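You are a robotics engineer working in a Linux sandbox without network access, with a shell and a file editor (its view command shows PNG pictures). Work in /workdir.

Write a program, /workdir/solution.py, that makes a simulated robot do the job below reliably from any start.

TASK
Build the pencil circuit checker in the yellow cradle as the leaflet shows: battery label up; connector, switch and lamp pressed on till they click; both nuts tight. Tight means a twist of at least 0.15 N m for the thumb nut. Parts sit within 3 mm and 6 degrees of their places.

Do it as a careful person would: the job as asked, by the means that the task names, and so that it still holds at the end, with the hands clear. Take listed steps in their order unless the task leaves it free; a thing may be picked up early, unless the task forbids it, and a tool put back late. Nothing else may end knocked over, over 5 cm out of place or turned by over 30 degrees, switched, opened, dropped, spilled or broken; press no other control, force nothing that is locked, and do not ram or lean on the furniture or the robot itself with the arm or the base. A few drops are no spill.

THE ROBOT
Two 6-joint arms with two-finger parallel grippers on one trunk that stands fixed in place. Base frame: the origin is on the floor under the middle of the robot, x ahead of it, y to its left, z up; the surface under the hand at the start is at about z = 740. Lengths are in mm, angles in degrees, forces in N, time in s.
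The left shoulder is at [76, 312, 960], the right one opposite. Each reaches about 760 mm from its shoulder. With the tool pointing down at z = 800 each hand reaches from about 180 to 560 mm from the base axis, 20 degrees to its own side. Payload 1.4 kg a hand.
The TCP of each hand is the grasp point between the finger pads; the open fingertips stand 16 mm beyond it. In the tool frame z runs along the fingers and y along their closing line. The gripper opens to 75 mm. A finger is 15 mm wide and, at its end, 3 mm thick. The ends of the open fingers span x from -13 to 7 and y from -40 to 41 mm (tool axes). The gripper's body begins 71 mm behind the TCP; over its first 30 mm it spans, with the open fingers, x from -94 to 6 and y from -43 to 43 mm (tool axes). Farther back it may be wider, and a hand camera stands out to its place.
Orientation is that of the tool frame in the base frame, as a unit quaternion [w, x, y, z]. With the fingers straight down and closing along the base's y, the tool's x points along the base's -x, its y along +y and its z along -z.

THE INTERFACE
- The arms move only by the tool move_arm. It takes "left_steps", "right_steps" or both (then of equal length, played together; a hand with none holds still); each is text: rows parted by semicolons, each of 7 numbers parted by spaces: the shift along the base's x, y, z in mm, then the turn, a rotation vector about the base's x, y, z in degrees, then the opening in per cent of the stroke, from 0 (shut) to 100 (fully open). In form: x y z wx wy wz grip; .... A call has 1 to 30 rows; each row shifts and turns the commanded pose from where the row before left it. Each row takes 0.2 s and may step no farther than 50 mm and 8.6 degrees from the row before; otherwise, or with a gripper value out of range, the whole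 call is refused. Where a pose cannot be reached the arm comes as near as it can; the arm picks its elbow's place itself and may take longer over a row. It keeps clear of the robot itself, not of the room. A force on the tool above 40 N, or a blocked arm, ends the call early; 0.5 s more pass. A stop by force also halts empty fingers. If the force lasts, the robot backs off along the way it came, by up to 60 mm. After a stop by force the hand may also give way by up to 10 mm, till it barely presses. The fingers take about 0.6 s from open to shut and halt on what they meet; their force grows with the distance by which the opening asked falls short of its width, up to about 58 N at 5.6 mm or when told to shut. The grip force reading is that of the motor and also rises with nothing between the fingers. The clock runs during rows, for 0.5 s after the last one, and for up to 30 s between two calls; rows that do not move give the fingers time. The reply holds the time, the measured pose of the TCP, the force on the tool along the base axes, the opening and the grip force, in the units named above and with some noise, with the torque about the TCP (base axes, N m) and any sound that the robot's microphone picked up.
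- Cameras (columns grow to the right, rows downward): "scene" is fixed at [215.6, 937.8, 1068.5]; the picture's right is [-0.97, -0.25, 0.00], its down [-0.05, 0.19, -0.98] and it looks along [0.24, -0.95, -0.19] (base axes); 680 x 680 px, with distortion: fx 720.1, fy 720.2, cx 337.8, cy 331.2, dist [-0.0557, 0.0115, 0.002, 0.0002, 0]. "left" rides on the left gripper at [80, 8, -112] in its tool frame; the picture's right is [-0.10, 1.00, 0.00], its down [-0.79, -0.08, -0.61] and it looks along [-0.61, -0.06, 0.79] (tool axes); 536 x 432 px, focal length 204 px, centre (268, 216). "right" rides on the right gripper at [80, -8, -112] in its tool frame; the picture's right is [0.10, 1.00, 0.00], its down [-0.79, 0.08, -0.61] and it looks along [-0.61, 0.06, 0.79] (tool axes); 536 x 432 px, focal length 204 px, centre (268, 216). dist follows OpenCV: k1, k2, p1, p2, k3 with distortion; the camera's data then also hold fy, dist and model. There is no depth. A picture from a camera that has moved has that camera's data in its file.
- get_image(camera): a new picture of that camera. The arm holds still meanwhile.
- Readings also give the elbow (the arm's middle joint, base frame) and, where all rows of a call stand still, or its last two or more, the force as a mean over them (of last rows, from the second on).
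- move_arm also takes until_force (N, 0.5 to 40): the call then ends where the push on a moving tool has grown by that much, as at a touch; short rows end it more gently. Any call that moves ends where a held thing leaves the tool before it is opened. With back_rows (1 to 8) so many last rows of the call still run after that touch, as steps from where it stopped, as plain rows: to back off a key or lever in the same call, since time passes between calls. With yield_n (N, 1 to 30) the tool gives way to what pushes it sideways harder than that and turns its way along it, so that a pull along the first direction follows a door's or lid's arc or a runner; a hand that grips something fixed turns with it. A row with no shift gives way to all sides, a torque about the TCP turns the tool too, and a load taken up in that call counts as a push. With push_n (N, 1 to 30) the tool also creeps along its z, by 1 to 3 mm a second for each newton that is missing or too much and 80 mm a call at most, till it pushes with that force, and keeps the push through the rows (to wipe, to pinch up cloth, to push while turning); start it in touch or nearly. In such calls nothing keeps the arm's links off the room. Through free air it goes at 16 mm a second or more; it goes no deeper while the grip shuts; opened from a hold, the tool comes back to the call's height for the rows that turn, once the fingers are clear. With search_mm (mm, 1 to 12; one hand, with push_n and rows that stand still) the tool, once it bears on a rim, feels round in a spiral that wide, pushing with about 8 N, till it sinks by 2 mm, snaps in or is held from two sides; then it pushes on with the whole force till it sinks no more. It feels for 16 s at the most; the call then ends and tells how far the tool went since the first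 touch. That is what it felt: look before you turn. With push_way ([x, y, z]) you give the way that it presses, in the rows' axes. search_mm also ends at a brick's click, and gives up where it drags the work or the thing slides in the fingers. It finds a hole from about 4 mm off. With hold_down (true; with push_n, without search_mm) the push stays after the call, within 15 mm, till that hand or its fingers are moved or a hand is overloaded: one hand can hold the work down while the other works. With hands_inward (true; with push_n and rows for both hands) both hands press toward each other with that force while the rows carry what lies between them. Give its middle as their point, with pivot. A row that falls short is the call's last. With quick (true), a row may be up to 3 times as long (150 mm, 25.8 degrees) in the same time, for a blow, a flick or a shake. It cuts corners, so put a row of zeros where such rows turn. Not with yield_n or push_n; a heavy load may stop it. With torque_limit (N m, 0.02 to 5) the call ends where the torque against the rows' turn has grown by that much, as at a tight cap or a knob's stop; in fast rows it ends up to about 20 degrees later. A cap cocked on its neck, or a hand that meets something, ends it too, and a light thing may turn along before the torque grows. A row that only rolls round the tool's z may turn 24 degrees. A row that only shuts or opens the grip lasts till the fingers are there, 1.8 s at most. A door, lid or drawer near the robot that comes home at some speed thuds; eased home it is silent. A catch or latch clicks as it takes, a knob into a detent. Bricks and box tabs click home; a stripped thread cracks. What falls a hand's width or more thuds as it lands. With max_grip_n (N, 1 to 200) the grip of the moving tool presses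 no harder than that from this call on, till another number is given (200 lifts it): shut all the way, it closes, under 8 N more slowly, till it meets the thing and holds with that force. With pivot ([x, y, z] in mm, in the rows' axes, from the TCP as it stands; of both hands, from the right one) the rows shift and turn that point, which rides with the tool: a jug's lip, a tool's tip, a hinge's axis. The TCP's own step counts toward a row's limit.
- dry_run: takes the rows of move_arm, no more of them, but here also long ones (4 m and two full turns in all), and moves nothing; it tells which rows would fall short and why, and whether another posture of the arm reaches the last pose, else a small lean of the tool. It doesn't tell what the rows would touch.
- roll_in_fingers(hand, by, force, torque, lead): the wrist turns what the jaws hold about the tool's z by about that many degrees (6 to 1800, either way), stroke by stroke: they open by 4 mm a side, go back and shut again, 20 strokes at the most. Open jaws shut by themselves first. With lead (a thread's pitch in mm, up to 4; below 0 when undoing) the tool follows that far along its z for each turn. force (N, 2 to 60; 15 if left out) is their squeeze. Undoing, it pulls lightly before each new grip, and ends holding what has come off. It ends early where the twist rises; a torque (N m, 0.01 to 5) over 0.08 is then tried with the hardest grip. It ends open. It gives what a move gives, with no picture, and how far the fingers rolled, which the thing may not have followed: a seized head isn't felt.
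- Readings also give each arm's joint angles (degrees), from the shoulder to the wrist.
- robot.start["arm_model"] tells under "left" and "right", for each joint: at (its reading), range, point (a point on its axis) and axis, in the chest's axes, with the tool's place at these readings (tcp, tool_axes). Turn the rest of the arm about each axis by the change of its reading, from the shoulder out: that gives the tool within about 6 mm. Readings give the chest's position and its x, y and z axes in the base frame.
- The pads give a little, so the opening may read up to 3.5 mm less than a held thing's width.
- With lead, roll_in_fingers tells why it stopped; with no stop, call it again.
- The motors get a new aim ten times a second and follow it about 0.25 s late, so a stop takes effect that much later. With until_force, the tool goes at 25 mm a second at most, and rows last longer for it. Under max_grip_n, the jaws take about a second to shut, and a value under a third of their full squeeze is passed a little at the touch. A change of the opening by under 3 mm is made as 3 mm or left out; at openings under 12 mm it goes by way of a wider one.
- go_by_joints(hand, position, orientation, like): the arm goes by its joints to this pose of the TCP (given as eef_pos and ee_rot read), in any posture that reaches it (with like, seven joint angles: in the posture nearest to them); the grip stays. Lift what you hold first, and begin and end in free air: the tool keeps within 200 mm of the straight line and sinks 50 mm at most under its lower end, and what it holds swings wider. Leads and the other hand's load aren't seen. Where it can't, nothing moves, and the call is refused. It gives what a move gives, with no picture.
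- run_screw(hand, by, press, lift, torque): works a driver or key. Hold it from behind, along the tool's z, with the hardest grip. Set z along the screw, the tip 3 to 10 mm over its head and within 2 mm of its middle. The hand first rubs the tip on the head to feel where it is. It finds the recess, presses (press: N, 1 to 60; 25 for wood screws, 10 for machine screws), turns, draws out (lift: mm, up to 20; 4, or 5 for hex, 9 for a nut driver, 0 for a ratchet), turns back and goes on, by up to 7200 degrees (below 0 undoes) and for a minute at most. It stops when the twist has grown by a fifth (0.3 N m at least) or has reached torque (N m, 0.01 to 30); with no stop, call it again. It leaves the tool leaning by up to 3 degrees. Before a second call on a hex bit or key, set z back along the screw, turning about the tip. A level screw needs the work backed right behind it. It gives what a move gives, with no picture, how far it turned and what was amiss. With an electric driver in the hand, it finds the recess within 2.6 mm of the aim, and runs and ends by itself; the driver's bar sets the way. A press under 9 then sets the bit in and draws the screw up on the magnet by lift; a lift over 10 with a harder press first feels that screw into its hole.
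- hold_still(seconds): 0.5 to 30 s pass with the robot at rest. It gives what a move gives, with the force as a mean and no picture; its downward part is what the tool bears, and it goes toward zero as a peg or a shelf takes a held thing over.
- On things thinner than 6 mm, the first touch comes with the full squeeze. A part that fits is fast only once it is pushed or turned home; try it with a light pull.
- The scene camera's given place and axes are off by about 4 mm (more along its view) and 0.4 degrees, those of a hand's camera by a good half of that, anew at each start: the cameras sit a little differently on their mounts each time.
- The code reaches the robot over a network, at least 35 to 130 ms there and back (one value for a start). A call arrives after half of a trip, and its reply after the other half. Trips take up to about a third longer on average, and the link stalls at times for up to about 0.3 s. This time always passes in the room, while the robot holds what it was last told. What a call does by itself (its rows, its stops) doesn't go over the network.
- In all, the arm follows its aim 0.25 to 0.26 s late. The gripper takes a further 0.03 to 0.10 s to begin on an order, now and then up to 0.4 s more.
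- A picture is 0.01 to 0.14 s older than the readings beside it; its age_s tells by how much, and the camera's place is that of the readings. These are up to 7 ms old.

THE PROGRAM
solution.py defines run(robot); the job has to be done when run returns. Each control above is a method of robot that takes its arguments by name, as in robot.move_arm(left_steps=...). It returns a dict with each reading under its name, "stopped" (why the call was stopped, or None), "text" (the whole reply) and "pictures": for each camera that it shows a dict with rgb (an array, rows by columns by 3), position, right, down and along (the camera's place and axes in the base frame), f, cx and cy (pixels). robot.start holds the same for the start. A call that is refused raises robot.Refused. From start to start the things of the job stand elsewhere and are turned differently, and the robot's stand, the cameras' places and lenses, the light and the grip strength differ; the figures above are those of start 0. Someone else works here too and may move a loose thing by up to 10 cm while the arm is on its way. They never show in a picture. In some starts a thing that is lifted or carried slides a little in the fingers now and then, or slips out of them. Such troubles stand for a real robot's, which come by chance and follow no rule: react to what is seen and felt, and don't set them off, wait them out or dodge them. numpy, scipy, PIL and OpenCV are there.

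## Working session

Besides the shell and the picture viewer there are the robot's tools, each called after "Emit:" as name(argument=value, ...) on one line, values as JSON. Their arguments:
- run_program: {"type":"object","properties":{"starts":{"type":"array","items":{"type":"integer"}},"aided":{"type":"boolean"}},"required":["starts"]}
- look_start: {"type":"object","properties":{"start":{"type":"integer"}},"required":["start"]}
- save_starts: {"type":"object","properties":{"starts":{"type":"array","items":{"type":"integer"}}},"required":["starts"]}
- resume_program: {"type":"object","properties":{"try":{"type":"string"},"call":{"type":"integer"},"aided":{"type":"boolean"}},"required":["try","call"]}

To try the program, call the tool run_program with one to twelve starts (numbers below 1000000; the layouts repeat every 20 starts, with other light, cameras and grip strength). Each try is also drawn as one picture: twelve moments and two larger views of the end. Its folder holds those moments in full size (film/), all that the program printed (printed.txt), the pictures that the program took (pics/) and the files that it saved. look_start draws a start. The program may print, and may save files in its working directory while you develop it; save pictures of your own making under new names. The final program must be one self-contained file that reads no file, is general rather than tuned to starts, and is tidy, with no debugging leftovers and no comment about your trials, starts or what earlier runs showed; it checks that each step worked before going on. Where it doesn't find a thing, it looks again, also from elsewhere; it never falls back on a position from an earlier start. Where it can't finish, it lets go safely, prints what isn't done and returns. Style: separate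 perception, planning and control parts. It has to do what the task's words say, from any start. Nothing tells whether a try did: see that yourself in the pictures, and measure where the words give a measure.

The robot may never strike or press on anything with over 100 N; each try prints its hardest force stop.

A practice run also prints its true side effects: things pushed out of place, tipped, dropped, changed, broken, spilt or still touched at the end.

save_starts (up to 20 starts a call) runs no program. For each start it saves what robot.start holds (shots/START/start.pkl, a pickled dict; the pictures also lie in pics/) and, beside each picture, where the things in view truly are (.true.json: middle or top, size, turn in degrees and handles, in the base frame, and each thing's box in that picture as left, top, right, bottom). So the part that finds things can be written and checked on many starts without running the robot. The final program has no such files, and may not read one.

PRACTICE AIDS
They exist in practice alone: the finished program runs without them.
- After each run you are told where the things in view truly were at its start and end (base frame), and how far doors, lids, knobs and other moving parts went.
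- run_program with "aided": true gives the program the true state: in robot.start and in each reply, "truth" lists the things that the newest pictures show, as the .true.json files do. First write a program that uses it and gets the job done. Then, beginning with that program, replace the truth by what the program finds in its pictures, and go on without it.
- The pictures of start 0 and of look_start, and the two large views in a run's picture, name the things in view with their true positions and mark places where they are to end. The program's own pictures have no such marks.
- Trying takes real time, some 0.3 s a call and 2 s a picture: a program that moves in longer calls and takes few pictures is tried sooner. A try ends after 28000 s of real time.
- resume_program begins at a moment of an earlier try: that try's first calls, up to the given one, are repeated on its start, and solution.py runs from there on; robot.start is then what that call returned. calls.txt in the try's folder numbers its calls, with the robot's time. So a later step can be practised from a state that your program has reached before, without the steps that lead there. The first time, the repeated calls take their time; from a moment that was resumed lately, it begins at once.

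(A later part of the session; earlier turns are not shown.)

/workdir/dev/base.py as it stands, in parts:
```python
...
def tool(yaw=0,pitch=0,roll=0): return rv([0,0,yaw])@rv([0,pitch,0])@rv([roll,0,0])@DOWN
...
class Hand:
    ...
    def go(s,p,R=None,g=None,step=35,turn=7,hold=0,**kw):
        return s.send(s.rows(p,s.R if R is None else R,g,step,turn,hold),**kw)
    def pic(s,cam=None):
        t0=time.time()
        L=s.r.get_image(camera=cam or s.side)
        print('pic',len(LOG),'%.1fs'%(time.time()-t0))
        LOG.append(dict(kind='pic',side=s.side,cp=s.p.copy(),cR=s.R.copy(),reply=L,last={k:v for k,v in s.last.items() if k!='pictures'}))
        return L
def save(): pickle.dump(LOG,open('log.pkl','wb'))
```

Emit:
run_program(starts=[9], aided=true)

```text
start 9: the program ran to its end; ended at 22 s after 22 calls; force stops 0; side effects: none; picture: runs/003_start9/film.png
truly, at the start (base frame, mm): kit battery middle [424.0, 260.0, 761.0], turned -90.0 degrees; probe pencil middle [373.0, 180.0, 769.0], turned -4.0 degrees; probe pencil middle [373.0, 130.0, 769.0], turned -4.0 degrees; clamp bar middle [206.0, 44.0, 747.0], turned -89.0 degrees; clamp bar middle [497.0, 10.0, 756.0], turned 13.0 degrees; battery connector middle [325.0, 260.0, 759.0], turned -90.0 degrees; thumb nut middle [450.0, 74.0, 759.0], turned -32.0 degrees; thumb nut middle [279.0, -161.0, 759.0], turned -164.0 degrees; plug-in switch middle [310.0, -223.0, 765.0], turned -70.0 degrees; plug-in lamp middle [312.0, -297.0, 767.0], turned -153.0 degrees; checker cradle middle [353.0, 5.0, 773.0], turned -90.0 degrees; green work board middle [375.0, 5.0, 755.0], turned -90.0 degrees; circuit checker leaflet middle [671.0, -4.0, 873.0], turned -90.0 degrees
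truly, at the end (base frame, mm): kit battery middle [424.0, 260.0, 761.0], turned -90.0 degrees; probe pencil middle [373.0, 180.0, 769.0], turned -4.0 degrees; probe pencil middle [373.0, 130.0, 769.0], turned -4.0 degrees; clamp bar middle [206.0, 44.0, 747.0], turned -89.0 degrees; clamp bar middle [497.0, 10.0, 756.0], turned 13.0 degrees; battery connector middle [325.0, 260.0, 759.0], turned -90.0 degrees; thumb nut middle [450.0, 74.0, 759.0], turned -32.0 degrees; thumb nut middle [279.0, -161.0, 759.0], turned -164.0 degrees; plug-in switch middle [310.0, -223.0, 765.0], turned -70.0 degrees; plug-in lamp middle [312.0, -297.0, 767.0], turned -153.0 degrees; grey school sock middle [262.0, 564.0, 748.0], its own corners (two of the hem, then the upper outer ends) [[297.0, 705.0, 749.0], [196.0, 570.0, 749.0], [272.0, 412.0, 750.0], [321.0, 440.0, 751.0]], the middle of its top edge [267.0, 592.0, 745.0], 100% lying open; sock tray middle [300.0, 563.0, 746.0], turned -90.0 degrees; grey school sock middle [346.0, 564.0, 748.0], its own corners (two of the hem, then the upper outer ends) [[381.0, 705.0, 749.0], [280.0, 570.0, 749.0], [356.0, 412.0, 750.0], [405.0, 440.0, 751.0]], the middle of its top edge [351.0, 592.0, 745.0], 100% lying open; checker cradle middle [353.0, 5.0, 773.0], turned -90.0 degrees; pink wiping cloth middle [526.0, 508.0, 766.0], its own corners [[561.0, 420.0, 753.0], [549.0, 491.0, 745.0], [491.0, 631.0, 786.0], [564.0, 449.0, 777.0]], 24% lying open; green work board middle [375.0, 5.0, 755.0], turned -90.0 degrees
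9, 1224.1]
right_eef_pos: [320.9, -92.1, 970.4]
right_ee_rot: [0.001, -0.002, 1.0, 0.005]
right_ft_force: [-0.8, -0.4, -0.6]
right_ft_torque: [0.04, 0.02, 0.04]
right_gripper_width: 75.0
right_grip_force: 0.2
right_joint angles: [34.1, 21.2, 0.0, 81.6, 76.9, 89.6, 33.9]
right_elbow: [155.0, -234.9, 1206.0]
left joints allow a turn about the tool's z of: [100.0, -150.0]
chest position: [-0.1, -0.2, 960.1]
chest axes: [[1.0, 0.0, 0.0], [0.0, 1.0, 0.0], [0.0, 0.0, 1.0]]
dict_keys(['stopped', 'text', 't', 'left_eef_pos', 'left_ee_rot', 'left_ft_force', 'left_ft_torque', 'left_gripper_width', 'left_grip_force', 'left_joint angles', 'left_elbow', 'right_eef_pos', 'right_ee_rot', 'right_ft_force', 'right_ft_torque', 'right_gripper_width', 'right_grip_force', 'right_joint angles', 'right_elbow', "left joints allow a turn about the tool's z of", 'chest position', 'chest axes', 'truth', 'pictures'])
left t=2.9 cmd [ 250.  400. 1000.] err [-0.2  1.4  1.6] [0.2 0.3 0.2] F [0.8, 0.1, -0.4] w 75.0 None [] 1.1s
left t=3.9 cmd [ 250.  400. 1000.] err [-0.2  1.4  1.6] [0.2 0.3 0.2] F [-0.4, 0.0, -0.8] w 75.0 None [] 1.2s
right t=7.0 cmd [ 666.6 -139.  1020.8] err [1.6 1.8 0.6] [ 0.3 -0.1 -0.1] F [-2.8, -1.2, -1.1] w 75.0 None [] 4.7s
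pic 4 2.4s
taken
dict_keys(['stopped', 'text', 'taken', 'truth', 'pictures'])
right t=8.1 cmd [ 666.6   -4.  1020.8] err [  0.2 -84.5   1. ] [ 0.2 -0.5  0.4] F [-2.5, 0.7, 0.4] w 75.0 None [] 1.4s
pic 6 0.9s
right t=8.9 cmd [ 666.6  131.  1020.8] err [  -1.7 -217.1   -1.7] [ 0.1 -0.2  0.5] F [-1.0, 0.1, -0.8] w 75.0 None [] 1.2s
pic 8 0.9s
right t=10.5 cmd [628.  131.  945.1] err [  -1.8 -217.7   -3.5] [-0.1  0.4  0.5] F [2.5, 1.1, -0.4] w 75.0 None [] 2.3s
pic 10 1.0s
right t=12.3 cmd [628.   -4.  945.1] err [  -3.  -219.1   -3.3] [ 0.1  0.3 -0.4] F [1.0, 0.3, 0.4] w 75.0 None [] 2.2s
pic 12 2.0s
right t=14.1 cmd [ 628.  -139.   945.1] err [  -2.4 -220.9    0.8] [ 0.1 -0.5 -0.4] F [-1.8, 0.8, -0.5] w 75.0 None [] 2.1s
pic 14 1.1s
right t=15.8 cmd [ 589.4 -139.   869.4] err [  -1.8 -218.5    1.6] [ 0.2 -0.  -0.4] F [1.2, 0.3, -0.3] w 75.0 None [] 2.2s
pic 16 1.1s
right t=17.6 cmd [589.4  -4.  869.4] err [   0.8 -216.8    0.8] [ 0.1 -0.5  0.3] F [-1.8, 0.4, 0.4] w 75.0 None [] 2.6s
pic 18 2.0s
right t=19.4 cmd [589.4 131.  869.4] err [   0.4 -216.7    1.3] [ 0.2 -0.5  0.4] F [-1.1, -0.8, -0.7] w 75.0 None [] 3.0s
pic 20 1.0s
right t=22.0 cmd [ 350. -100.  950.] err [  -2.  -217.7   -1. ] [-0.1  0.  -0.3] F [1.0, -0.3, -0.9] w 75.0 None [] 4.2s
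```

```bash
cd /workdir && ls runs/003_start9 runs/003_start9/pics; head -c 1500 runs/003_start9/printed.txt; head -5 runs/003_start9/calls.txt; python3 -c "
import pickle
L=pickle.load(open('runs/003_start9/log.pkl','rb'))
print(L[5]['reply']['text']); print(L[5]['reply'].keys()); print({k:v for k,v in L[4]['reply']['pictures']['right'].items() if k!='rgb'}); print(L[4]['reply']['truth'])
"
```

```text
runs/003_start9:
calls.txt
film
film.png
log.pkl
pics
printed.txt
solution.py

runs/003_start9/pics:
000_left.json
000_left.png
000_right.json
000_right.png
000_scene.json
000_scene.png
006_right.json
006_right.png
008_right.json
008_right.png
010_right.json
010_right.png
012_right.json
012_right.png
015_right.json
015_right.png
017_right.json
017_right.png
019_right.json
019_right.png
022_right.json
022_right.png
024_right.json
024_right.png
['Refused', 'start']
left t=2.0 cmd [ 250.  400. 1000.] err [-0.   0.9  1.8] [0.2 0.3 0.2] F [-1.1, 0.5, 0.0] w 75.0 None [] 2.7s
t: 2.0
left_eef_pos: [250.0, 400.9, 1001.8]
left_ee_rot: [-0.003, -0.002, 1.0, 0.002]
left_ft_force: [-1.1, 0.5, 0.0]
left_ft_torque: [-0.01, 0.01, -0.02]
left_gripper_width: 75.0
left_grip_force: 0.0
left_joint angles: [-23.1, -3.4, 0.0, 103.0, 80.7, 90.3, -22.9]
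left_elbow: [64.2, 301.9, 1224.1]
right_eef_pos: [320.9, -92.1, 970.4]
right_ee_rot: [0.001, -0.002, 1.0, 0.005]
right_ft_force: [-0.8, -0.4, -0.6]
right_ft_torque: [0.04, 0.02, 0.04]
right_gripper_width: 75.0
right_grip_force: 0.2
right_joint angles: [34.1, 21.2, 0.0, 81.6, 76.9, 89.6, 33.9]
right_elbow: [155.0, -234.9, 1206.0]
left joints allow a turn about the tool's z of: [100.0, -150.0]
chest position: [-0.1, -0.2, 960.1]
chest axes: [[1.0, 0.0, 0.0], [0.0, 1.0, 0.0], [0.0, 0.0, 1.0]]
dict_keys(['stopped', 'text', 't', 'left_eef_pos', 'left_ee_rot', 'left_ft_force', 'left_ft_torque', 'left_gripper_width', 'left_grip_force', 'left_joint angles', 'left_elbow', 'right_eef_pos', 'right_ee_rot', 'right_ft_force', 'right_ft_torque', 'right_gripper_width', 'right_grip_force', 'right_joint angles', 'right_elbow', "left joints allow a turn about the tool's z of", 'chest position', 'chest axes', 'truth', 'pictures'])
left t=2.9 cmd [ 250.  400. 1000.] err [-0.2  1.4  1.6] [0.2 0.3 0.2] F [0.8, 0.1, -0.4] w 75.0 None [] 1.1s
left t=3.9 cmd [ 250.  400. 1000.] err [-0.2  1.4  1.6] [0.2 0.3 0.2] 1 2.0 s move_arm
2 2.9 s move_arm
3 3.9 s move_arm
4 7.0 s move_arm
5 7.1 s get_image
t: 8.1
left_eef_pos: [249.7, 401.3, 1001.5]
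left_ee_rot: [-0.003, -0.002, 1.0, 0.002]
left_ft_force: [0.4, -0.4, 0.2]
left_ft_torque: [0.03, 0.01, 0.01]
left_gripper_width: 75.0
left_grip_force: 0.0
left_joint angles: [-23.3, -3.4, 0.0, 103.1, 80.6, 90.3, -23.1]
left_elbow: [64.2, 301.9, 1224.1]
right_eef_pos: [666.8, -88.5, 1021.8]
right_ee_rot: [0.466, -0.002, 0.885, 0.003]
right_ft_force: [-2.5, 0.7, 0.4]
right_ft_torque: [-0.02, -0.03, 0.04]
right_gripper_width: 75.0
right_grip_force: 0.1
right_joint angles: [23.0, 59.4, 0.0, 20.5, 46.7, 108.3, 13.4]
right_elbow: [288.0, -203.1, 1093.9]
right hand out of reach, approached as far as the arm can: row 2 (row 2: the arm is stretched; short by 19.0 mm and 0.0 degrees)
right joints allow a turn about the tool's z of: [100.0, -10.0]
chest position: [-0.1, -0.2, 960.1]
chest axes: [[1.0, 0.0, 0.0], [0.0, 1.0, 0.0], [0.0, 0.0, 1.0]]
dict_keys(['stopped', 'text', 't', 'left_eef_pos', 'left_ee_rot', 'left_ft_force', 'left_ft_torque', 'left_gripper_width', 'left_grip_force', 'left_joint angles', 'left_elbow', 'right_eef_pos', 'right_ee_rot', 'right_ft_force', 'right_ft_torque', 'right_gripper_width', 'right_grip_force', 'right_joint angles', 'right_elbow', 'right hand out of reach, approached as far as the arm can', "right joints allow a turn about the tool's z of", 'chest position', 'chest axes', 'truth', 'pictures'])
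{'position': array([ 530.8, -145.1, 1020.5]), 'right': array([-0.0546,  0.9957, -0.0744]), 'down': array([-0.0512,  0.0716,  0.9961]), 'along': array([0.9972, 0.0582, 0.047 ]), 'f': 203.9, 'cx': 268.0, 'cy': 216.0, 'age_s': 0.04}
[{'name': 'kit battery', 'centre': [424.0, 260.0, 761.0], 'size': [26.0, 18.0, 49.0], 'yaw': -90.0, 'tilt': 90, 'foot_top_z': [752.0, 769.0]}, {'name': 'probe pencil', 'centre': [373.0, 180.0, 769.0], 'size': [7.0, 8.0, 172.0], 'yaw': -4.0, 'tilt': 90, 'foot_top_z': [766.0, 773.0]}, {'name': 'probe pencil', 'centre': [373.0, 130.0, 769.0], 'size': [7.0, 8.0, 172.0], 'yaw': -4.0, 'tilt': 90, 'foot_top_z': [766.0, 773.0]}, {'name': 'clamp bar', 'centre': [206.0, 44.0, 747.0], 'size': [62.0, 14.0, 9.0], 'yaw': -89.0, 'tilt': 90, 'foot_top_z': [740.0, 754.0]}, {'name': 'clamp bar', 'centre': [497.0, 10.0, 756.0], 'size': [62.0, 14.0, 9.0], 'yaw': 13.0, 'tilt': 0, 'foot_top_z': [752.0, 761.0]}, {'name': 'battery connector', 'centre': [325.0, 260.0, 759.0], 'size': [26.0, 14.0, 10.0], 'yaw': -90.0, 'tilt': 90, 'foot_top_z': [752.0, 766.0]}, {'name': 'thumb nut', 'centre': [450.0, 74.0, 759.0], 'size': [22.0, 22.0, 14.0], 'yaw': -32.0, 'tilt': 0, 'foot_top_z': [752.0, 766.0]}, {'name': 'thumb nut', 'centre': [279.0, -161.0, 759.0], 'size': [22.0, 22.0, 14.0], 'yaw': -164.0, 'tilt': 0, 'foot_top_z': [752.0, 766.0]}, {'name': 'plug-in switch', 'centre': [310.0, -223.0, 765.0], 'size': [20.0, 16.0, 26.0], 'yaw': -70.0, 'tilt': 0, 'foot_top_z': [752.0, 778.0]}, {'name': 'plug-in lamp', 'centre': [312.0, -297.0, 767.0], 'size': [20.0, 16.0, 31.0], 'yaw': -153.0, 'tilt': 0, 'foot_top_z': [752.0, 783.0]}, {'name': 'circuit checker leaflet', 'centre': [671.0, -4.0, 873.0], 'size': [420.0, 193.0, 265.0], 'yaw': -90.0, 'tilt': 0, 'foot_top_z': [740.0, 1005.0]},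 {'name': 'grey school sock', 'centre': [262.0, 564.0, 748.0], 'corners': [[255.0, 692.0, 749.0], [272.0, 412.0, 750.0], [321.0, 440.0, 751.0], [300.0, 704.0, 749.0]], 'top_z': 756.0, 'own_corners': [[297.0, 705.0, 749.0], [196.0, 570.0, 749.0], [272.0, 412.0, 750.0], [321.0, 440.0, 751.0]], 'lies_open': 1.0, 'neck': [267.0, 592.0, 745.0]}, {'name': 'sock tray', 'centre': [300.0, 563.0, 746.0], 'size': [350.0, 255.0, 12.0], 'yaw': -90.0, 'tilt': 0, 'foot_top_z': [740.0, 752.0]}, {'name': 'grey school sock', 'centre': [346.0, 564.0, 748.0], 'corners': [[339.0, 692.0, 749.0], [356.0, 412.0, 750.0], [405.0, 440.0, 751.0], [384.0, 704.0, 749.0]], 'top_z': 756.0, 'own_corners': [[381.0, 705.0, 749.0], [280.0, 570.0, 749.0], [356.0, 412.0, 750.0], [405.0, 440.0, 751.0]], 'lies_open': 1.0, 'neck': [351.0, 592.0, 745.0]}, {'name': 'pink wiping cloth', 'centre': [526.0, 508.0, 766.0], 'corners': [[459.0, 450.0, 747.0], [561.0, 420.0, 753.0], [547.0, 602.0, 804.0], [491.0, 631.0, 786.0]], 'top_z': 826.0, 'own_corners': [[561.0, 420.0, 753.0], [549.0, 491.0, 745.0], [491.0, 631.0, 786.0], [564.0, 449.0, 777.0]], 'lies_open': 0.24}, {'name': 'green work board', 'centre': [375.0, 5.0, 755.0], 'size': [660.0, 300.0, 30.0], 'yaw': -90.0, 'tilt': 0, 'foot_top_z': [740.0, 770.0]}]
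```

```bash
cd /workdir && cat > dev/kin.py <<'E'
import numpy as np
from scipy.spatial.transform import Rotation as Rot
def rodr(a,t):
    K=np.array([[0,-a[2],a[1]],[a[2],0,-a[0]],[-a[1],a[0],0]])
    return np.eye(3)+np.sin(t)*K+(1-np.cos(t))*K@K
class Kin:
    def __init__(s,start,side):
        m=start['arm_model'][side]; s.idx=[i for i,a in enumerate(m['axis']) if np.linalg.norm(a)>.5]
        C=np.array(start['chest axes']).T; c=np.array(start['chest position'])
        s.at=np.array(m['at'])[s.idx]; s.rng=np.array(m['range'])[s.idx]
        s.pt=np.array(m['point'])[s.idx]@C.T+c; s.ax=np.array(m['axis'])[s.idx]@C.T; s.ax/=np.linalg.norm(s.ax,axis=1)[:,None]
        s.tcp=C@m['tcp']+c; s.R0=Rot.from_matrix(C@np.array(m['tool_axes']).T).as_matrix()
    def fk(s,q):
        R=np.eye(3); t=np.zeros(3); P=[];A=[]
        for i in range(6):
            P.append(R@s.pt[i]+t); A.append(R@s.ax[i])
            Ri=rodr(s.ax[i],np.radians(q[i]-s.at[i])); t=t+R@(s.pt[i]-Ri@s.pt[i]); R=R@Ri
        return R@s.tcp+t,R@s.R0,np.array(P),np.array(A)
    def ik(s,p,R,q=None):
        q=(s.at if q is None else np.array(q)).copy()
        for it in range(60):
            pp,RR,P,A=s.fk(q)
            e=np.r_[p-pp,200*Rot.from_matrix(R@RR.T).as_rotvec()]
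            if np.linalg.norm(e)<.05: break
            J=np.r_[np.cross(A,pp-P).T,200*A.T]
            dq=np.linalg.solve(J.T@J+100*np.eye(6),J.T@e); dq*=min(1,.4/max(1e-9,abs(dq).max()))
            q=np.clip(q+np.degrees(dq),s.rng[:,0],s.rng[:,1])
        return q,np.linalg.norm(e)
E
cat > dev/reach.py <<'E'
import sys; sys.path.insert(0,'dev')
from base import *; from kin import *
d=pickle.load(open('shots/9/start.pkl','rb'))
k=Kin(d,'right')
for y in (150,105,55,5,-45,-95,-200,-300,-400):
    out=[]
    for x in (200,250,300,350,400,450,500,550,600,650):
        ok=[]
        q=None
        for yaw in range(-180,181,10):
            b=np.degrees(np.arctan2(y+300,x-60))
            q0=[b,40,90,50,90,np.clip(b-yaw,-110,110)]
            q,e=k.ik(np.array([x,y,770.]),tool(yaw),q0)
            if e<1: ok.append(yaw)
        out.append('%4d..%4d(%2d)'%(ok[0],ok[-1],len(ok)) if ok else '      -       ')
    print(y,' '.join(out))
E
python3 dev/reach.py
```

```text
150  -50.. 180(24)  -50.. 180(24)  -60.. 180(14)  -60.. 170( 6)       -              -              -              -              -              -       
105  -50.. 180(24)  -50.. 180(24)  -60.. 180(25)  -60.. 170(18)  -70.. 170( 8)       -              -              -              -              -       
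55  -50.. 180(24)  -60.. 180(25)  -60.. 170(24)  -70.. 170(25)  -70.. 160(22)  -80.. 160( 9)       -              -              -              -       
5  -50.. 180(24)  -60.. 180(25)  -70.. 170(25)  -70.. 170(25)  -80.. 160(25)  -80.. 160(20)  -80.. 150( 6)       -              -              -       
-45  -60.. 180(25)  -70.. 170(25)  -70.. 170(25)  -80.. 160(25)  -80.. 160(25)  -80.. 150(24)  -90.. 150(14)  -90.. -90( 1)       -              -       
-95  -70.. 180(26)  -70.. 170(25)  -80.. 160(25)  -80.. 150(24)  -90.. 150(25)  -90.. 150(25)  -90.. 140(24)  -90.. 140( 7)       -              -       
-200  -90.. 160(26) -100.. 150(26) -100.. 140(25) -100.. 140(25) -100.. 140(25) -100.. 130(24) -110.. 130(25) -110.. 130(17) -110.. 130( 2)       -       
-300 -130.. 130(27) -120.. 130(26) -120.. 120(25) -120.. 120(25) -120.. 120(25) -120.. 120(25) -120.. 120(25) -120.. 120(25) -120.. 120( 6)       -       
-400 -160..  90(26) -150.. 100(26) -140.. 100(25) -140.. 100(25) -140.. 100(25) -130.. 100(24) -130.. 110(25) -130.. 110(18) -130.. 110( 2)       -       
```

```bash
cd /workdir && cat dev/base.py > solution.py; cat >> solution.py <<'E'
def run(robot):
    h=Hand(robot,'right'); l=Hand(robot,'left')
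    try:
        L=l.go([250,450,1000],tool())
        n=np.array([-0.891,0,0.454]); up=np.array([0.454,0,0.891]); foot=np.array([520,5,742.])
        for sdist,ys in ((215,(-135,0,135)),(130,(135,0,-135)),(45,(-135,0,135))):
            for y in ys:
                c=foot+up*sdist+[0,y,0]
                R=tool(15,-35)
                cam=c+n*105+up*15
                p=cam-R@[80,-8,-112]
                print('tip gap',(p+R[:,2]*16-foot)@n,'body gap',(p+R@[-94,0,-71]-foot)@n)
                h.go(p,R,g=0,hold=2)
                L=h.pic()
        h.go([350,-100,950],tool())
    finally: save()
E
python3 - <<'E'
import sys; sys.path.insert(0,'dev')
from base import *; from kin import *
d=pickle.load(open('shots/13/start.pkl','rb'))
k=Kin(d,'right')
n=np.array([-0.891,0,0.454]); up=np.array([0.454,0,0.891]); foot=np.array([520,5,742.])
for pitch,dist in((-35,105),(-63,145),(-75,130),(-90,100)):
  for sdist,ys in ((215,(-135,135)),(45,(-135,135))):
    for y in ys:
        c=foot+up*sdist+[0,y,0]
        R=tool(0,pitch)
        cam=c+n*dist+up*15
        p=cam-R@[80,-8,-112]
        print(pitch,p.round(),'tip gap',(p+R[:,2]*16-foot)@n,'body gap',(p+R@[-94,0,-71]-foot)@n,k.ik(p,R))
E
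```

```text
-35 [ 661. -122.  949.] tip gap -45.5749855593354 body gap -12.88750581704774 (array([ 18.14687785,  73.16877036,   2.        ,  69.25362336,
       100.24459897,  14.80154272]), np.float64(29.80399774250513))
-35 [661. 148. 949.] tip gap -45.5749855593354 body gap -12.88750581704774 (array([ 39.45945672,  62.57464961,  33.88337639,  40.09181334,
       110.54764929,  30.18929281]), np.float64(119.30306564906198))
-35 [ 583. -122.  797.] tip gap -45.57498555933535 body gap -12.887505817047682 (array([ 20.93424932,  51.4531831 ,  76.64976278,  18.71419888,
       101.83398265,  17.41426411]), np.float64(0.004763294496200146))
-35 [583. 148. 797.] tip gap -45.57498555933535 body gap -12.887505817047682 (array([ 43.87464775,  89.93164474,   2.        ,  56.90672294,
       113.0550325 ,  37.03991598]), np.float64(65.60326721415187))
-63 [ 631. -122. 1033.] tip gap 17.00067114558712 body gap 104.00161475088625 (array([ 21.83460748,  32.05961106,  71.78175583,  14.918255  ,
       109.36882247,  10.31480858]), np.float64(0.025119921351540717))
-63 [ 631.  148. 1033.] tip gap 17.00067114558712 body gap 104.00161475088625 (array([ 45.12106385,  59.87995229,  30.46555553,  29.29200436,
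       127.97524445,  21.28355074]), np.float64(64.03971790212906))
-63 [ 554. -122.  882.] tip gap 17.000671145587113 body gap 104.00161475088625 (array([ 25.8864505 ,  28.61866613, 114.2135531 , -23.30662219,
       112.90805233,  12.43120596]), np.float64(0.013590474667855516))
-63 [554. 148. 882.] tip gap 17.000671145587113 body gap 104.00161475088625 (array([ 50.72550029,  70.14612092,  35.18494259,  23.50795778,
       133.62284597,  29.05145302]), np.float64(0.01331939893111698))
-75 [ 637. -122. 1054.] tip gap 21.43101349029793 body gap 126.07424066940277 (array([ 22.52042536,  27.62370472,  83.79592826,  -5.24556659,
       111.73077203,   6.12652333]), np.float64(0.011419273184725603))
-75 [ 637.  148. 1054.] tip gap 21.43101349029793 body gap 126.07424066940277 (array([ 46.12750151,  63.90088323,  24.91831181,  19.15790536,
       133.14939614,  13.24793532]), np.float64(46.70324814667658))
-75 [ 560. -122.  903.] tip gap 21.431013490298017 body gap 126.07424066940287 (array([ 26.83501129,  28.8787416 , 120.96710697, -43.13206751,
       115.86906744,   7.46157466]), np.float64(0.008513386761763336))
-75 [560. 148. 903.] tip gap 21.431013490298017 body gap 126.07424066940287 (array([ 51.8879687 ,  63.39611327,  54.24893602,  -4.1718578 ,
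       139.47960926,  18.26738515]), np.float64(0.012050821781854505))
-90 [ 647. -122. 1072.] tip gap 22.271700000000024 body gap 142.46470000000002 (array([ 2.28674885e+01,  2.77115652e+01,  9.39438024e+01, -3.16619296e+01,
        1.12885335e+02, -6.86025250e-03]), np.float64(0.027166130586575497))
-90 [ 647.  148. 1072.] tip gap 22.271700000000024 body gap 142.46470000000002 (array([ 46.63146406,  78.12047744,   4.43541011,   6.41056485,
       135.88420041,  -0.5478429 ]), np.float64(27.739328019572767))
-90 [ 570. -122.  921.] tip gap 22.271700000000024 body gap 142.46470000000002 (array([ 2.73183039e+01,  3.55158910e+01,  1.24667211e+02, -7.01911434e+01,
        1.17336190e+02, -7.90791928e-03]), np.float64(0.040347058017135104))
-90 [570. 148. 921.] tip gap 22.271700000000024 body gap 142.46470000000002 (array([ 5.24645102e+01,  6.56762551e+01,  6.24240166e+01, -3.81026616e+01,
        1.42482967e+02, -4.96456347e-03]), np.float64(0.0027715561725409196))
```

```bash
cd /workdir && cat dev/base.py > solution.py; cat >> solution.py <<'E'
def run(robot):
    h=Hand(robot,'right'); l=Hand(robot,'left')
    try:
        L=l.go([250,450,1000],tool())
        n=np.array([-0.891,0,0.454]); up=np.array([0.454,0,0.891]); foot=np.array([520,5,742.])
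        def view(h,sdist,y):
            c=foot+up*sdist+[0,y,0]
            R=tool(0,-63)
            cam=c+n*148-up*15
            p=cam-R@[80,0,-112]
            h.go(p,R,g=100,hold=2)
            h.pic()
        for sd,y in ((215,-135),(215,0),(130,0),(130,-135),(45,-135),(45,0)): view(h,sd,y)
        h.go([400,0,900],tool())
        for p,yaw in (([380,55,830],0),([330,55,830],0),([270,55,830],0),([260,90,820],90),([340,90,820],90),([260,55,830],170),([260,-265,820],0),([240,-169,820],0),([330,-74,800],0),([470,-59,800],0)):
            h.go(p,tool(yaw),hold=2); h.pic()
        h.go([300,-300,950],tool())
        l.go([450,250,1000],tool(0,-63))
        for sd,y in ((215,135),(130,135),(45,135)): view(l,sd,y)
        l.go([400,200,900],tool())
        for p,yaw in (([390,310,810],0),([290,310,800],0),([275,290,800],-90),([250,310,800],-120),([350,310,810],-120),([260,20,820],-90),([340,20,820],-90),([400,205,830],0)):
            l.go(p,tool(yaw),hold=2); l.pic()
        l.go([400,205,830],g=0,hold=5); l.pic()
    finally: save()
E
```

```text
(no output)
```

Emit:
run_program(starts=[13], aided=true)

```text
start 13: the program ran to its end; ended at 75 s after 61 calls; force stops 0; side effects: none; picture: runs/004_start13/film.png
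truly, at the start (base frame, mm): kit battery middle [374.0, 310.0, 761.0], turned -90.0 degrees; probe pencil middle [323.0, 230.0, 769.0], turned 0.0 degrees; probe pencil middle [323.0, 180.0, 769.0], turned 0.0 degrees; clamp bar middle [464.0, -59.0, 756.0], turned -88.0 degrees; clamp bar middle [419.0, 209.0, 756.0], turned -164.0 degrees; battery connector middle [275.0, 310.0, 759.0], turned -90.0 degrees; thumb nut middle [312.0, -74.0, 759.0], turned 168.0 degrees; thumb nut middle [221.0, -126.0, 759.0], turned -2.0 degrees; plug-in switch middle [216.0, -169.0, 765.0], turned -179.0 degrees; plug-in lamp middle [236.0, -265.0, 767.0], turned 57.0 degrees; checker cradle middle [303.0, 55.0, 773.0], turned -90.0 degrees; green work board middle [325.0, 55.0, 755.0], turned -90.0 degrees; circuit checker leaflet middle [616.0, 5.0, 873.0], turned -92.0 degrees; pink wiping cloth middle [476.0, 559.0, 766.0], its own corners [[510.0, 471.0, 753.0], [499.0, 541.0, 745.0], [441.0, 681.0, 786.0], [514.0, 499.0, 777.0]], 24% lying open; grey school sock middle [296.0, 614.0, 748.0], its own corners (two of the hem, then the upper outer ends) [[331.0, 756.0, 749.0], [230.0, 620.0, 749.0], [306.0, 462.0, 750.0], [355.0, 490.0, 751.0]], the middle of its top edge [300.0, 642.0, 745.0], 100% lying open; grey school sock middle [212.0, 614.0, 748.0], its own corners (two of the hem, then the upper outer ends) [[247.0, 756.0, 749.0], [146.0, 620.0, 749.0], [222.0, 462.0, 750.0], [271.0, 490.0, 751.0]], the middle of its top edge [216.0, 642.0, 745.0], 100% lying open
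truly, at the end (base frame, mm): kit battery middle [374.0, 310.0, 761.0], turned -90.0 degrees; probe pencil middle [323.0, 230.0, 769.0], turned 0.0 degrees; probe pencil middle [323.0, 180.0, 769.0], turned 0.0 degrees; clamp bar middle [464.0, -59.0, 756.0], turned -88.0 degrees; clamp bar middle [419.0, 209.0, 756.0], turned -164.0 degrees; battery connector middle [275.0, 310.0, 759.0], turned -90.0 degrees; thumb nut middle [312.0, -74.0, 759.0], turned 168.0 degrees; thumb nut middle [221.0, -126.0, 759.0], turned -2.0 degrees; plug-in switch middle [216.0, -169.0, 765.0], turned -179.0 degrees; plug-in lamp middle [236.0, -265.0, 767.0], turned 57.0 degrees; green work board middle [325.0, 55.0, 755.0], turned -90.0 degrees; checker cradle middle [303.0, 55.0, 773.0], turned -90.0 degrees; circuit checker leaflet middle [616.0, 5.0, 873.0], turned -92.0 degrees; pink wiping cloth middle [476.0, 559.0, 766.0], its own corners [[510.0, 471.0, 753.0], [499.0, 541.0, 745.0], [441.0, 681.0, 786.0], [514.0, 499.0, 777.0]], 24% lying open; orange t-shirt middle [559.0, -541.0, 779.0], its own corners (two of the hem, then the upper outer ends) [[619.0, -517.0, 745.0], [568.0, -564.0, 745.0], [451.0, -530.0, 745.0], [535.0, -502.0, 745.0]], the middle of its top edge [543.0, -519.0, 820.0], 17% lying open; shirt tub middle [540.0, -555.0, 775.0], turned 0.0 degrees
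7 -0.6  0.3] [ 0.1 -0.2 -0.4] F [-0.4, -1.6, 1.5] w 75.0 None [] 1.2s
pic 23 0.9s
right t=29.6 cmd [260.  55. 830.] err [-0.5 -1.2 -2.5] [-0.3  0.3 -0.4] F [1.4, 1.6, -1.1] w 75.0 None [] 2.8s
pic 25 2.1s
right t=35.7 cmd [ 260. -265.  820.] err [-1.4 -0.6 -1.6] [-0.2  0.2  0.5] F [0.8, -0.4, 0.0] w 75.0 None [] 4.9s
pic 27 1.3s
right t=37.3 cmd [ 240. -169.  820.] err [-0.5  0.5 -1.6] [ 0.3 -0.1  0.2] F [-0.5, -0.7, 0.1] w 75.0 None [] 1.2s
pic 29 0.8s
right t=39.1 cmd [330. -74. 800.] err [-0.9  1.3 -2.5] [ 0.3 -0.1  0.2] F [-0.7, -0.2, -0.4] w 75.0 None [] 2.4s
pic 31 0.8s
right t=41.2 cmd [470. -59. 800.] err [-1.7  1.2 -0.7] [ 0.3 -0.1 -0.3] F [-1.9, -1.4, 0.5] w 75.0 None [] 1.6s
pic 33 1.4s
right t=43.8 cmd [ 300. -300.  950.] err [ 1.5  0.7 -3.5] [-0.2 -0.2 -0.2] F [2.2, -0.5, 0.7] w 75.0 None [] 3.2s
left t=46.2 cmd [ 450.  250. 1000.] err [-0.9  2.3 -0.4] [ 0.2  0.2 -0.1] F [-1.2, 0.6, -0.1] w 75.0 None [] 1.5s
left t=48.4 cmd [ 615.   140.  1007.8] err [ 0.6 -1.2  2.9] [-0.  -0.3 -0.2] F [-2.8, 1.3, -0.6] w 75.0 None [] 1.9s
pic 37 1.4s
left t=50.0 cmd [576.5 140.  932.1] err [ 1.1 -0.7 -0.3] [ 0.3  0.5 -0.1] F [0.6, -0.6, -0.8] w 75.0 None [] 1.3s
pic 39 0.8s
left t=51.6 cmd [537.9 140.  856.4] err [0.5 0.8 0.6] [ 0.2  0.3 -0.1] F [-0.1, 0.4, 0.8] w 75.0 None [] 1.4s
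pic 41 0.8s
left t=54.0 cmd [400. 200. 900.] err [-0.1  0.6  0.1] [ 0.3 -0.2  0.5] F [-1.2, 0.4, 0.4] w 75.0 None [] 2.1s
left t=56.0 cmd [390. 310. 810.] err [0.2 1.4 0.7] [0.5 0.1 0.3] F [-0.2, -0.7, 1.5] w 75.0 None [] 2.5s
pic 44 0.9s
left t=57.6 cmd [290. 310. 800.] err [-1.7  0.6  1.4] [0.5 0.5 0.3] F [1.4, 0.5, -0.9] w 75.0 None [] 2.0s
pic 46 0.8s
left t=61.3 cmd [275. 290. 800.] err [-0.7  0.9 -1.4] [0.1 0.1 0.3] F [-0.9, 0.1, 0.3] w 75.0 None [] 2.6s
pic 48 1.3s
left t=62.9 cmd [250. 310. 800.] err [ 6.1 -3.6  0.5] [0.1 0.1 8.4] F [1.2, -0.7, -0.9] w 75.0 None [] 2.4s
pic 50 0.8s
left t=64.6 cmd [350. 310. 810.] err [ 6.  -3.4  0.4] [ 0.1 -0.2  8.4] F [0.9, 0.7, 0.8] w 75.0 None [] 1.4s
pic 52 0.9s
left t=67.4 cmd [260.  20. 820.] err [ 6.1 -5.  -0.2] [-0.2 -0.1  7.5] F [-0.7, 1.2, 0.1] w 75.0 None [] 1.9s
pic 54 1.3s
left t=69.0 cmd [340.  20. 820.] err [ 6.1 -4.3  0.8] [-0.2 -0.2  8.2] F [-2.3, 1.5, -0.1] w 75.0 None [] 1.3s
pic 56 0.8s
left t=72.7 cmd [400. 205. 830.] err [ 5.1 -3.6 -0.9] [0.2 0.3 7.7] F [-1.1, 0.8, -0.3] w 75.0 None [] 2.2s
pic 58 1.3s
left t=74.9 cmd [400. 205. 830.] err [ 5.2 -3.9 -0.2] [0.2 0.1 7.8] F [0.0, 0.8, 0.4] w 0.0 None [] 1.2s
pic 60 0.7s
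```

```bash
cd /workdir && cat > dev/viz.py <<'E'
import pickle, numpy as np, cv2
def load(run): 
    import glob
    return pickle.load(open(glob.glob(f'/workdir/runs/{run:03d}_*')[0]+'/log.pkl','rb'))
def pic(e): return list(e['reply']['pictures'].values())[0]
def proj(p,X):
    d=np.asarray(X)-p['position']; z=d@p['along']
    return np.stack([p['cx']+p['f']*(d@p['right'])/z,p['cy']+p['f']*(d@p['down'])/z],-1)
def rect(p,o,u,v,w,h,s):
    a,b=np.meshgrid((np.arange(int(w*s))/s-w/2),(np.arange(int(h*s))/s-h/2))
    X=np.asarray(o)+a[...,None]*np.asarray(u)+b[...,None]*np.asarray(v)
    m=proj(p,X).astype(np.float32)
    return cv2.remap(p['rgb'],m[...,0],m[...,1],cv2.INTER_CUBIC)
def wr(n,im): cv2.imwrite('/workdir/v/'+n,np.ascontiguousarray(im[...,::-1]) if im.ndim==3 else im)
def grid(ims,n):
    ims=list(ims); 
    while len(ims)%n: ims.append(np.zeros_like(ims[0]))
    return np.vstack([np.hstack(ims[i:i+n]) for i in range(0,len(ims),n)])
E
python3 - <<'E'
import sys; sys.path.insert(0,'dev')
from viz import *
L=load(4)
up=np.array([0.454,0,0.891]); foot=np.array([520,5,742.])
M={(215,-135):2,(215,0):4,(130,0):6,(130,-135):8,(45,-135):10,(45,0):12,(215,135):37,(130,135):39,(45,135):41}
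ims=[rect(pic(L[M[sd,y]]),foot+up*sd+[0,y,0],[0,-1,0],-up,150,105,4) for sd in (215,130,45) for y in (135,0,-135)]
wr('leaf.png',grid(ims,3))
E
```

```text
(no output)
```

View /workdir/v/leaf.png

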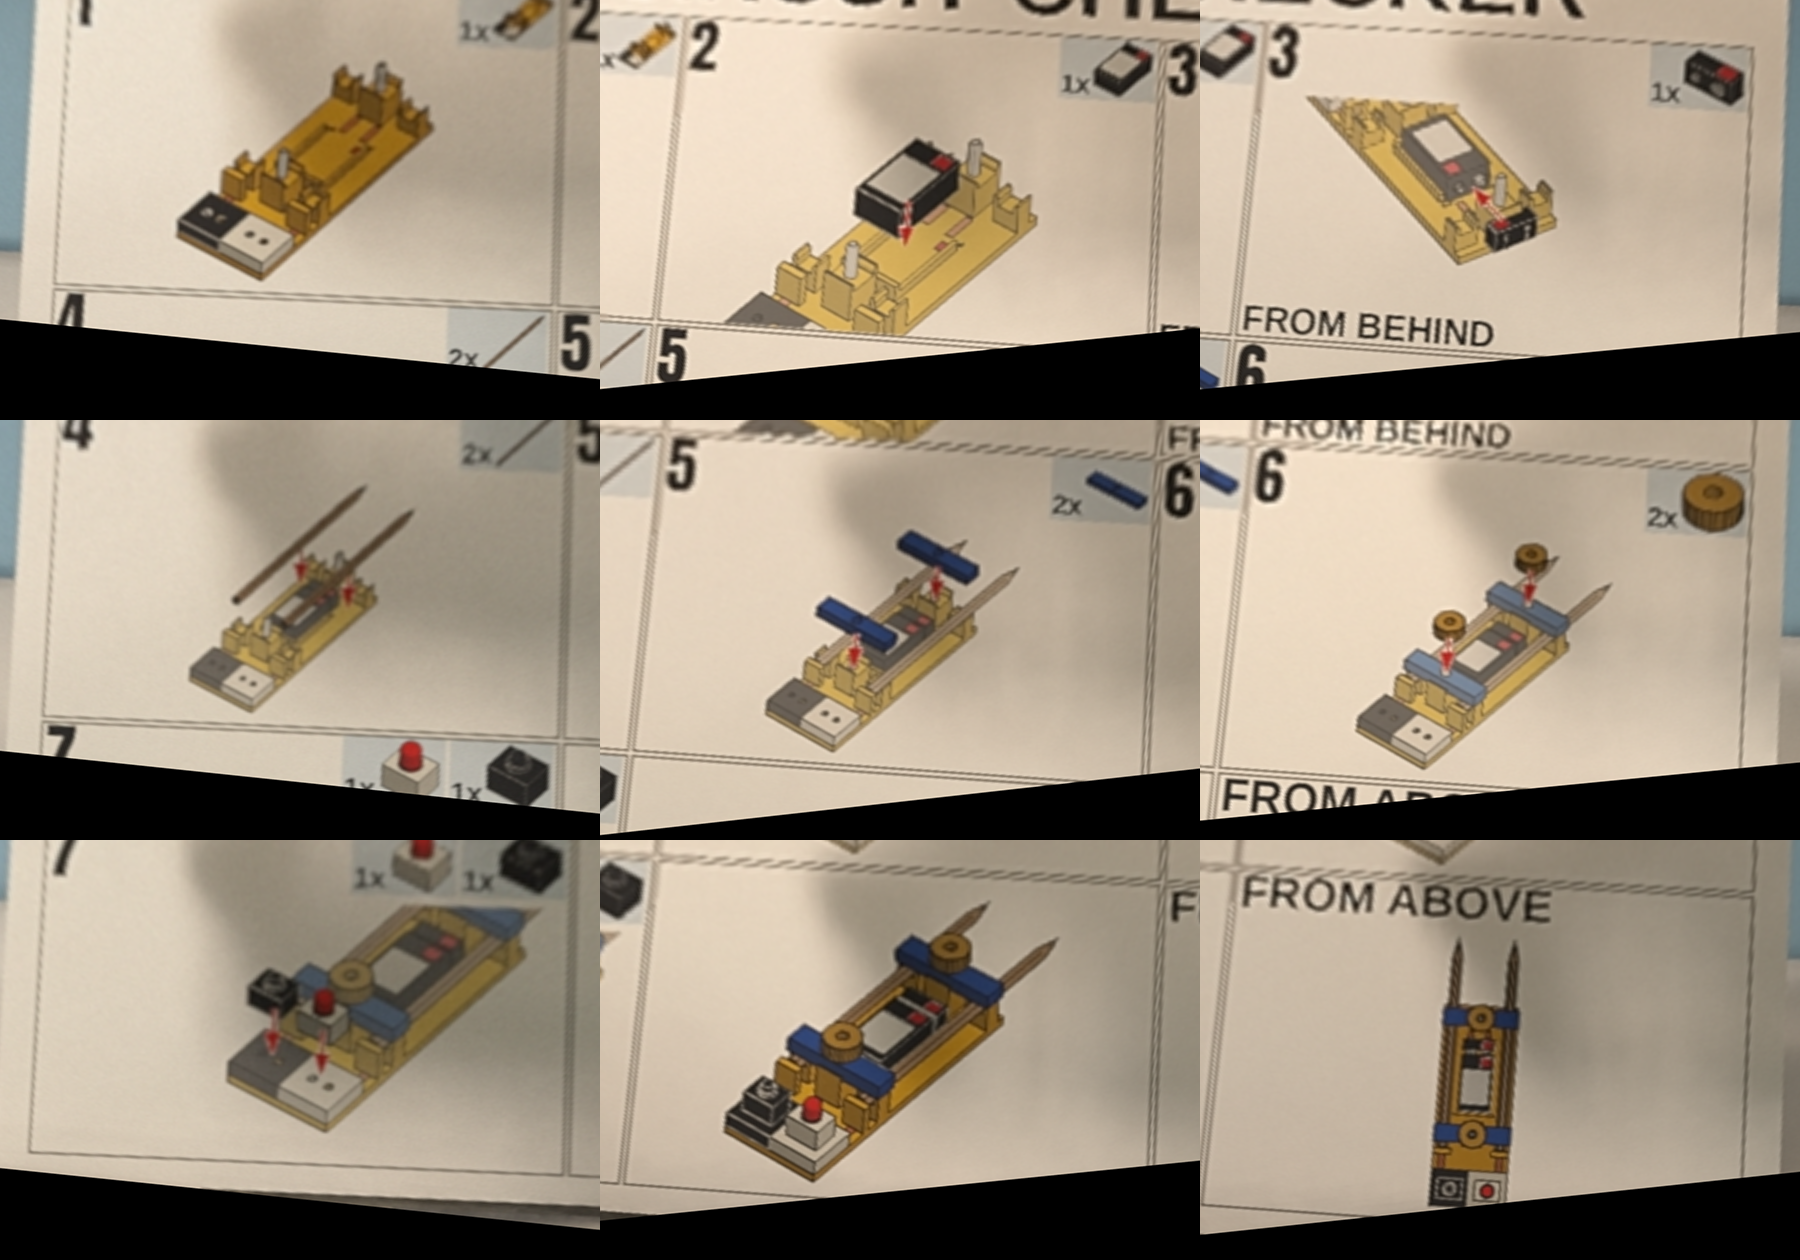

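```bash
cd /workdir && python3 - <<'E'
import sys; sys.path.insert(0,'dev')
from viz import *
L=load(4)
def crop(i,x0,y0,w,h,s): return cv2.resize(pic(L[i])['rgb'][y0:y0+h,x0:x0+w],None,fx=s,fy=s,interpolation=cv2.INTER_CUBIC)[::-1,::-1]
wr('a.png',grid([crop(i,168,0,200,300,3) for i in (15,17,19)],3))
wr('b.png',grid([crop(i,68,0,400,260,2.2) for i in (21,23,54,56)],2))
E
```

```text
(no output)
```

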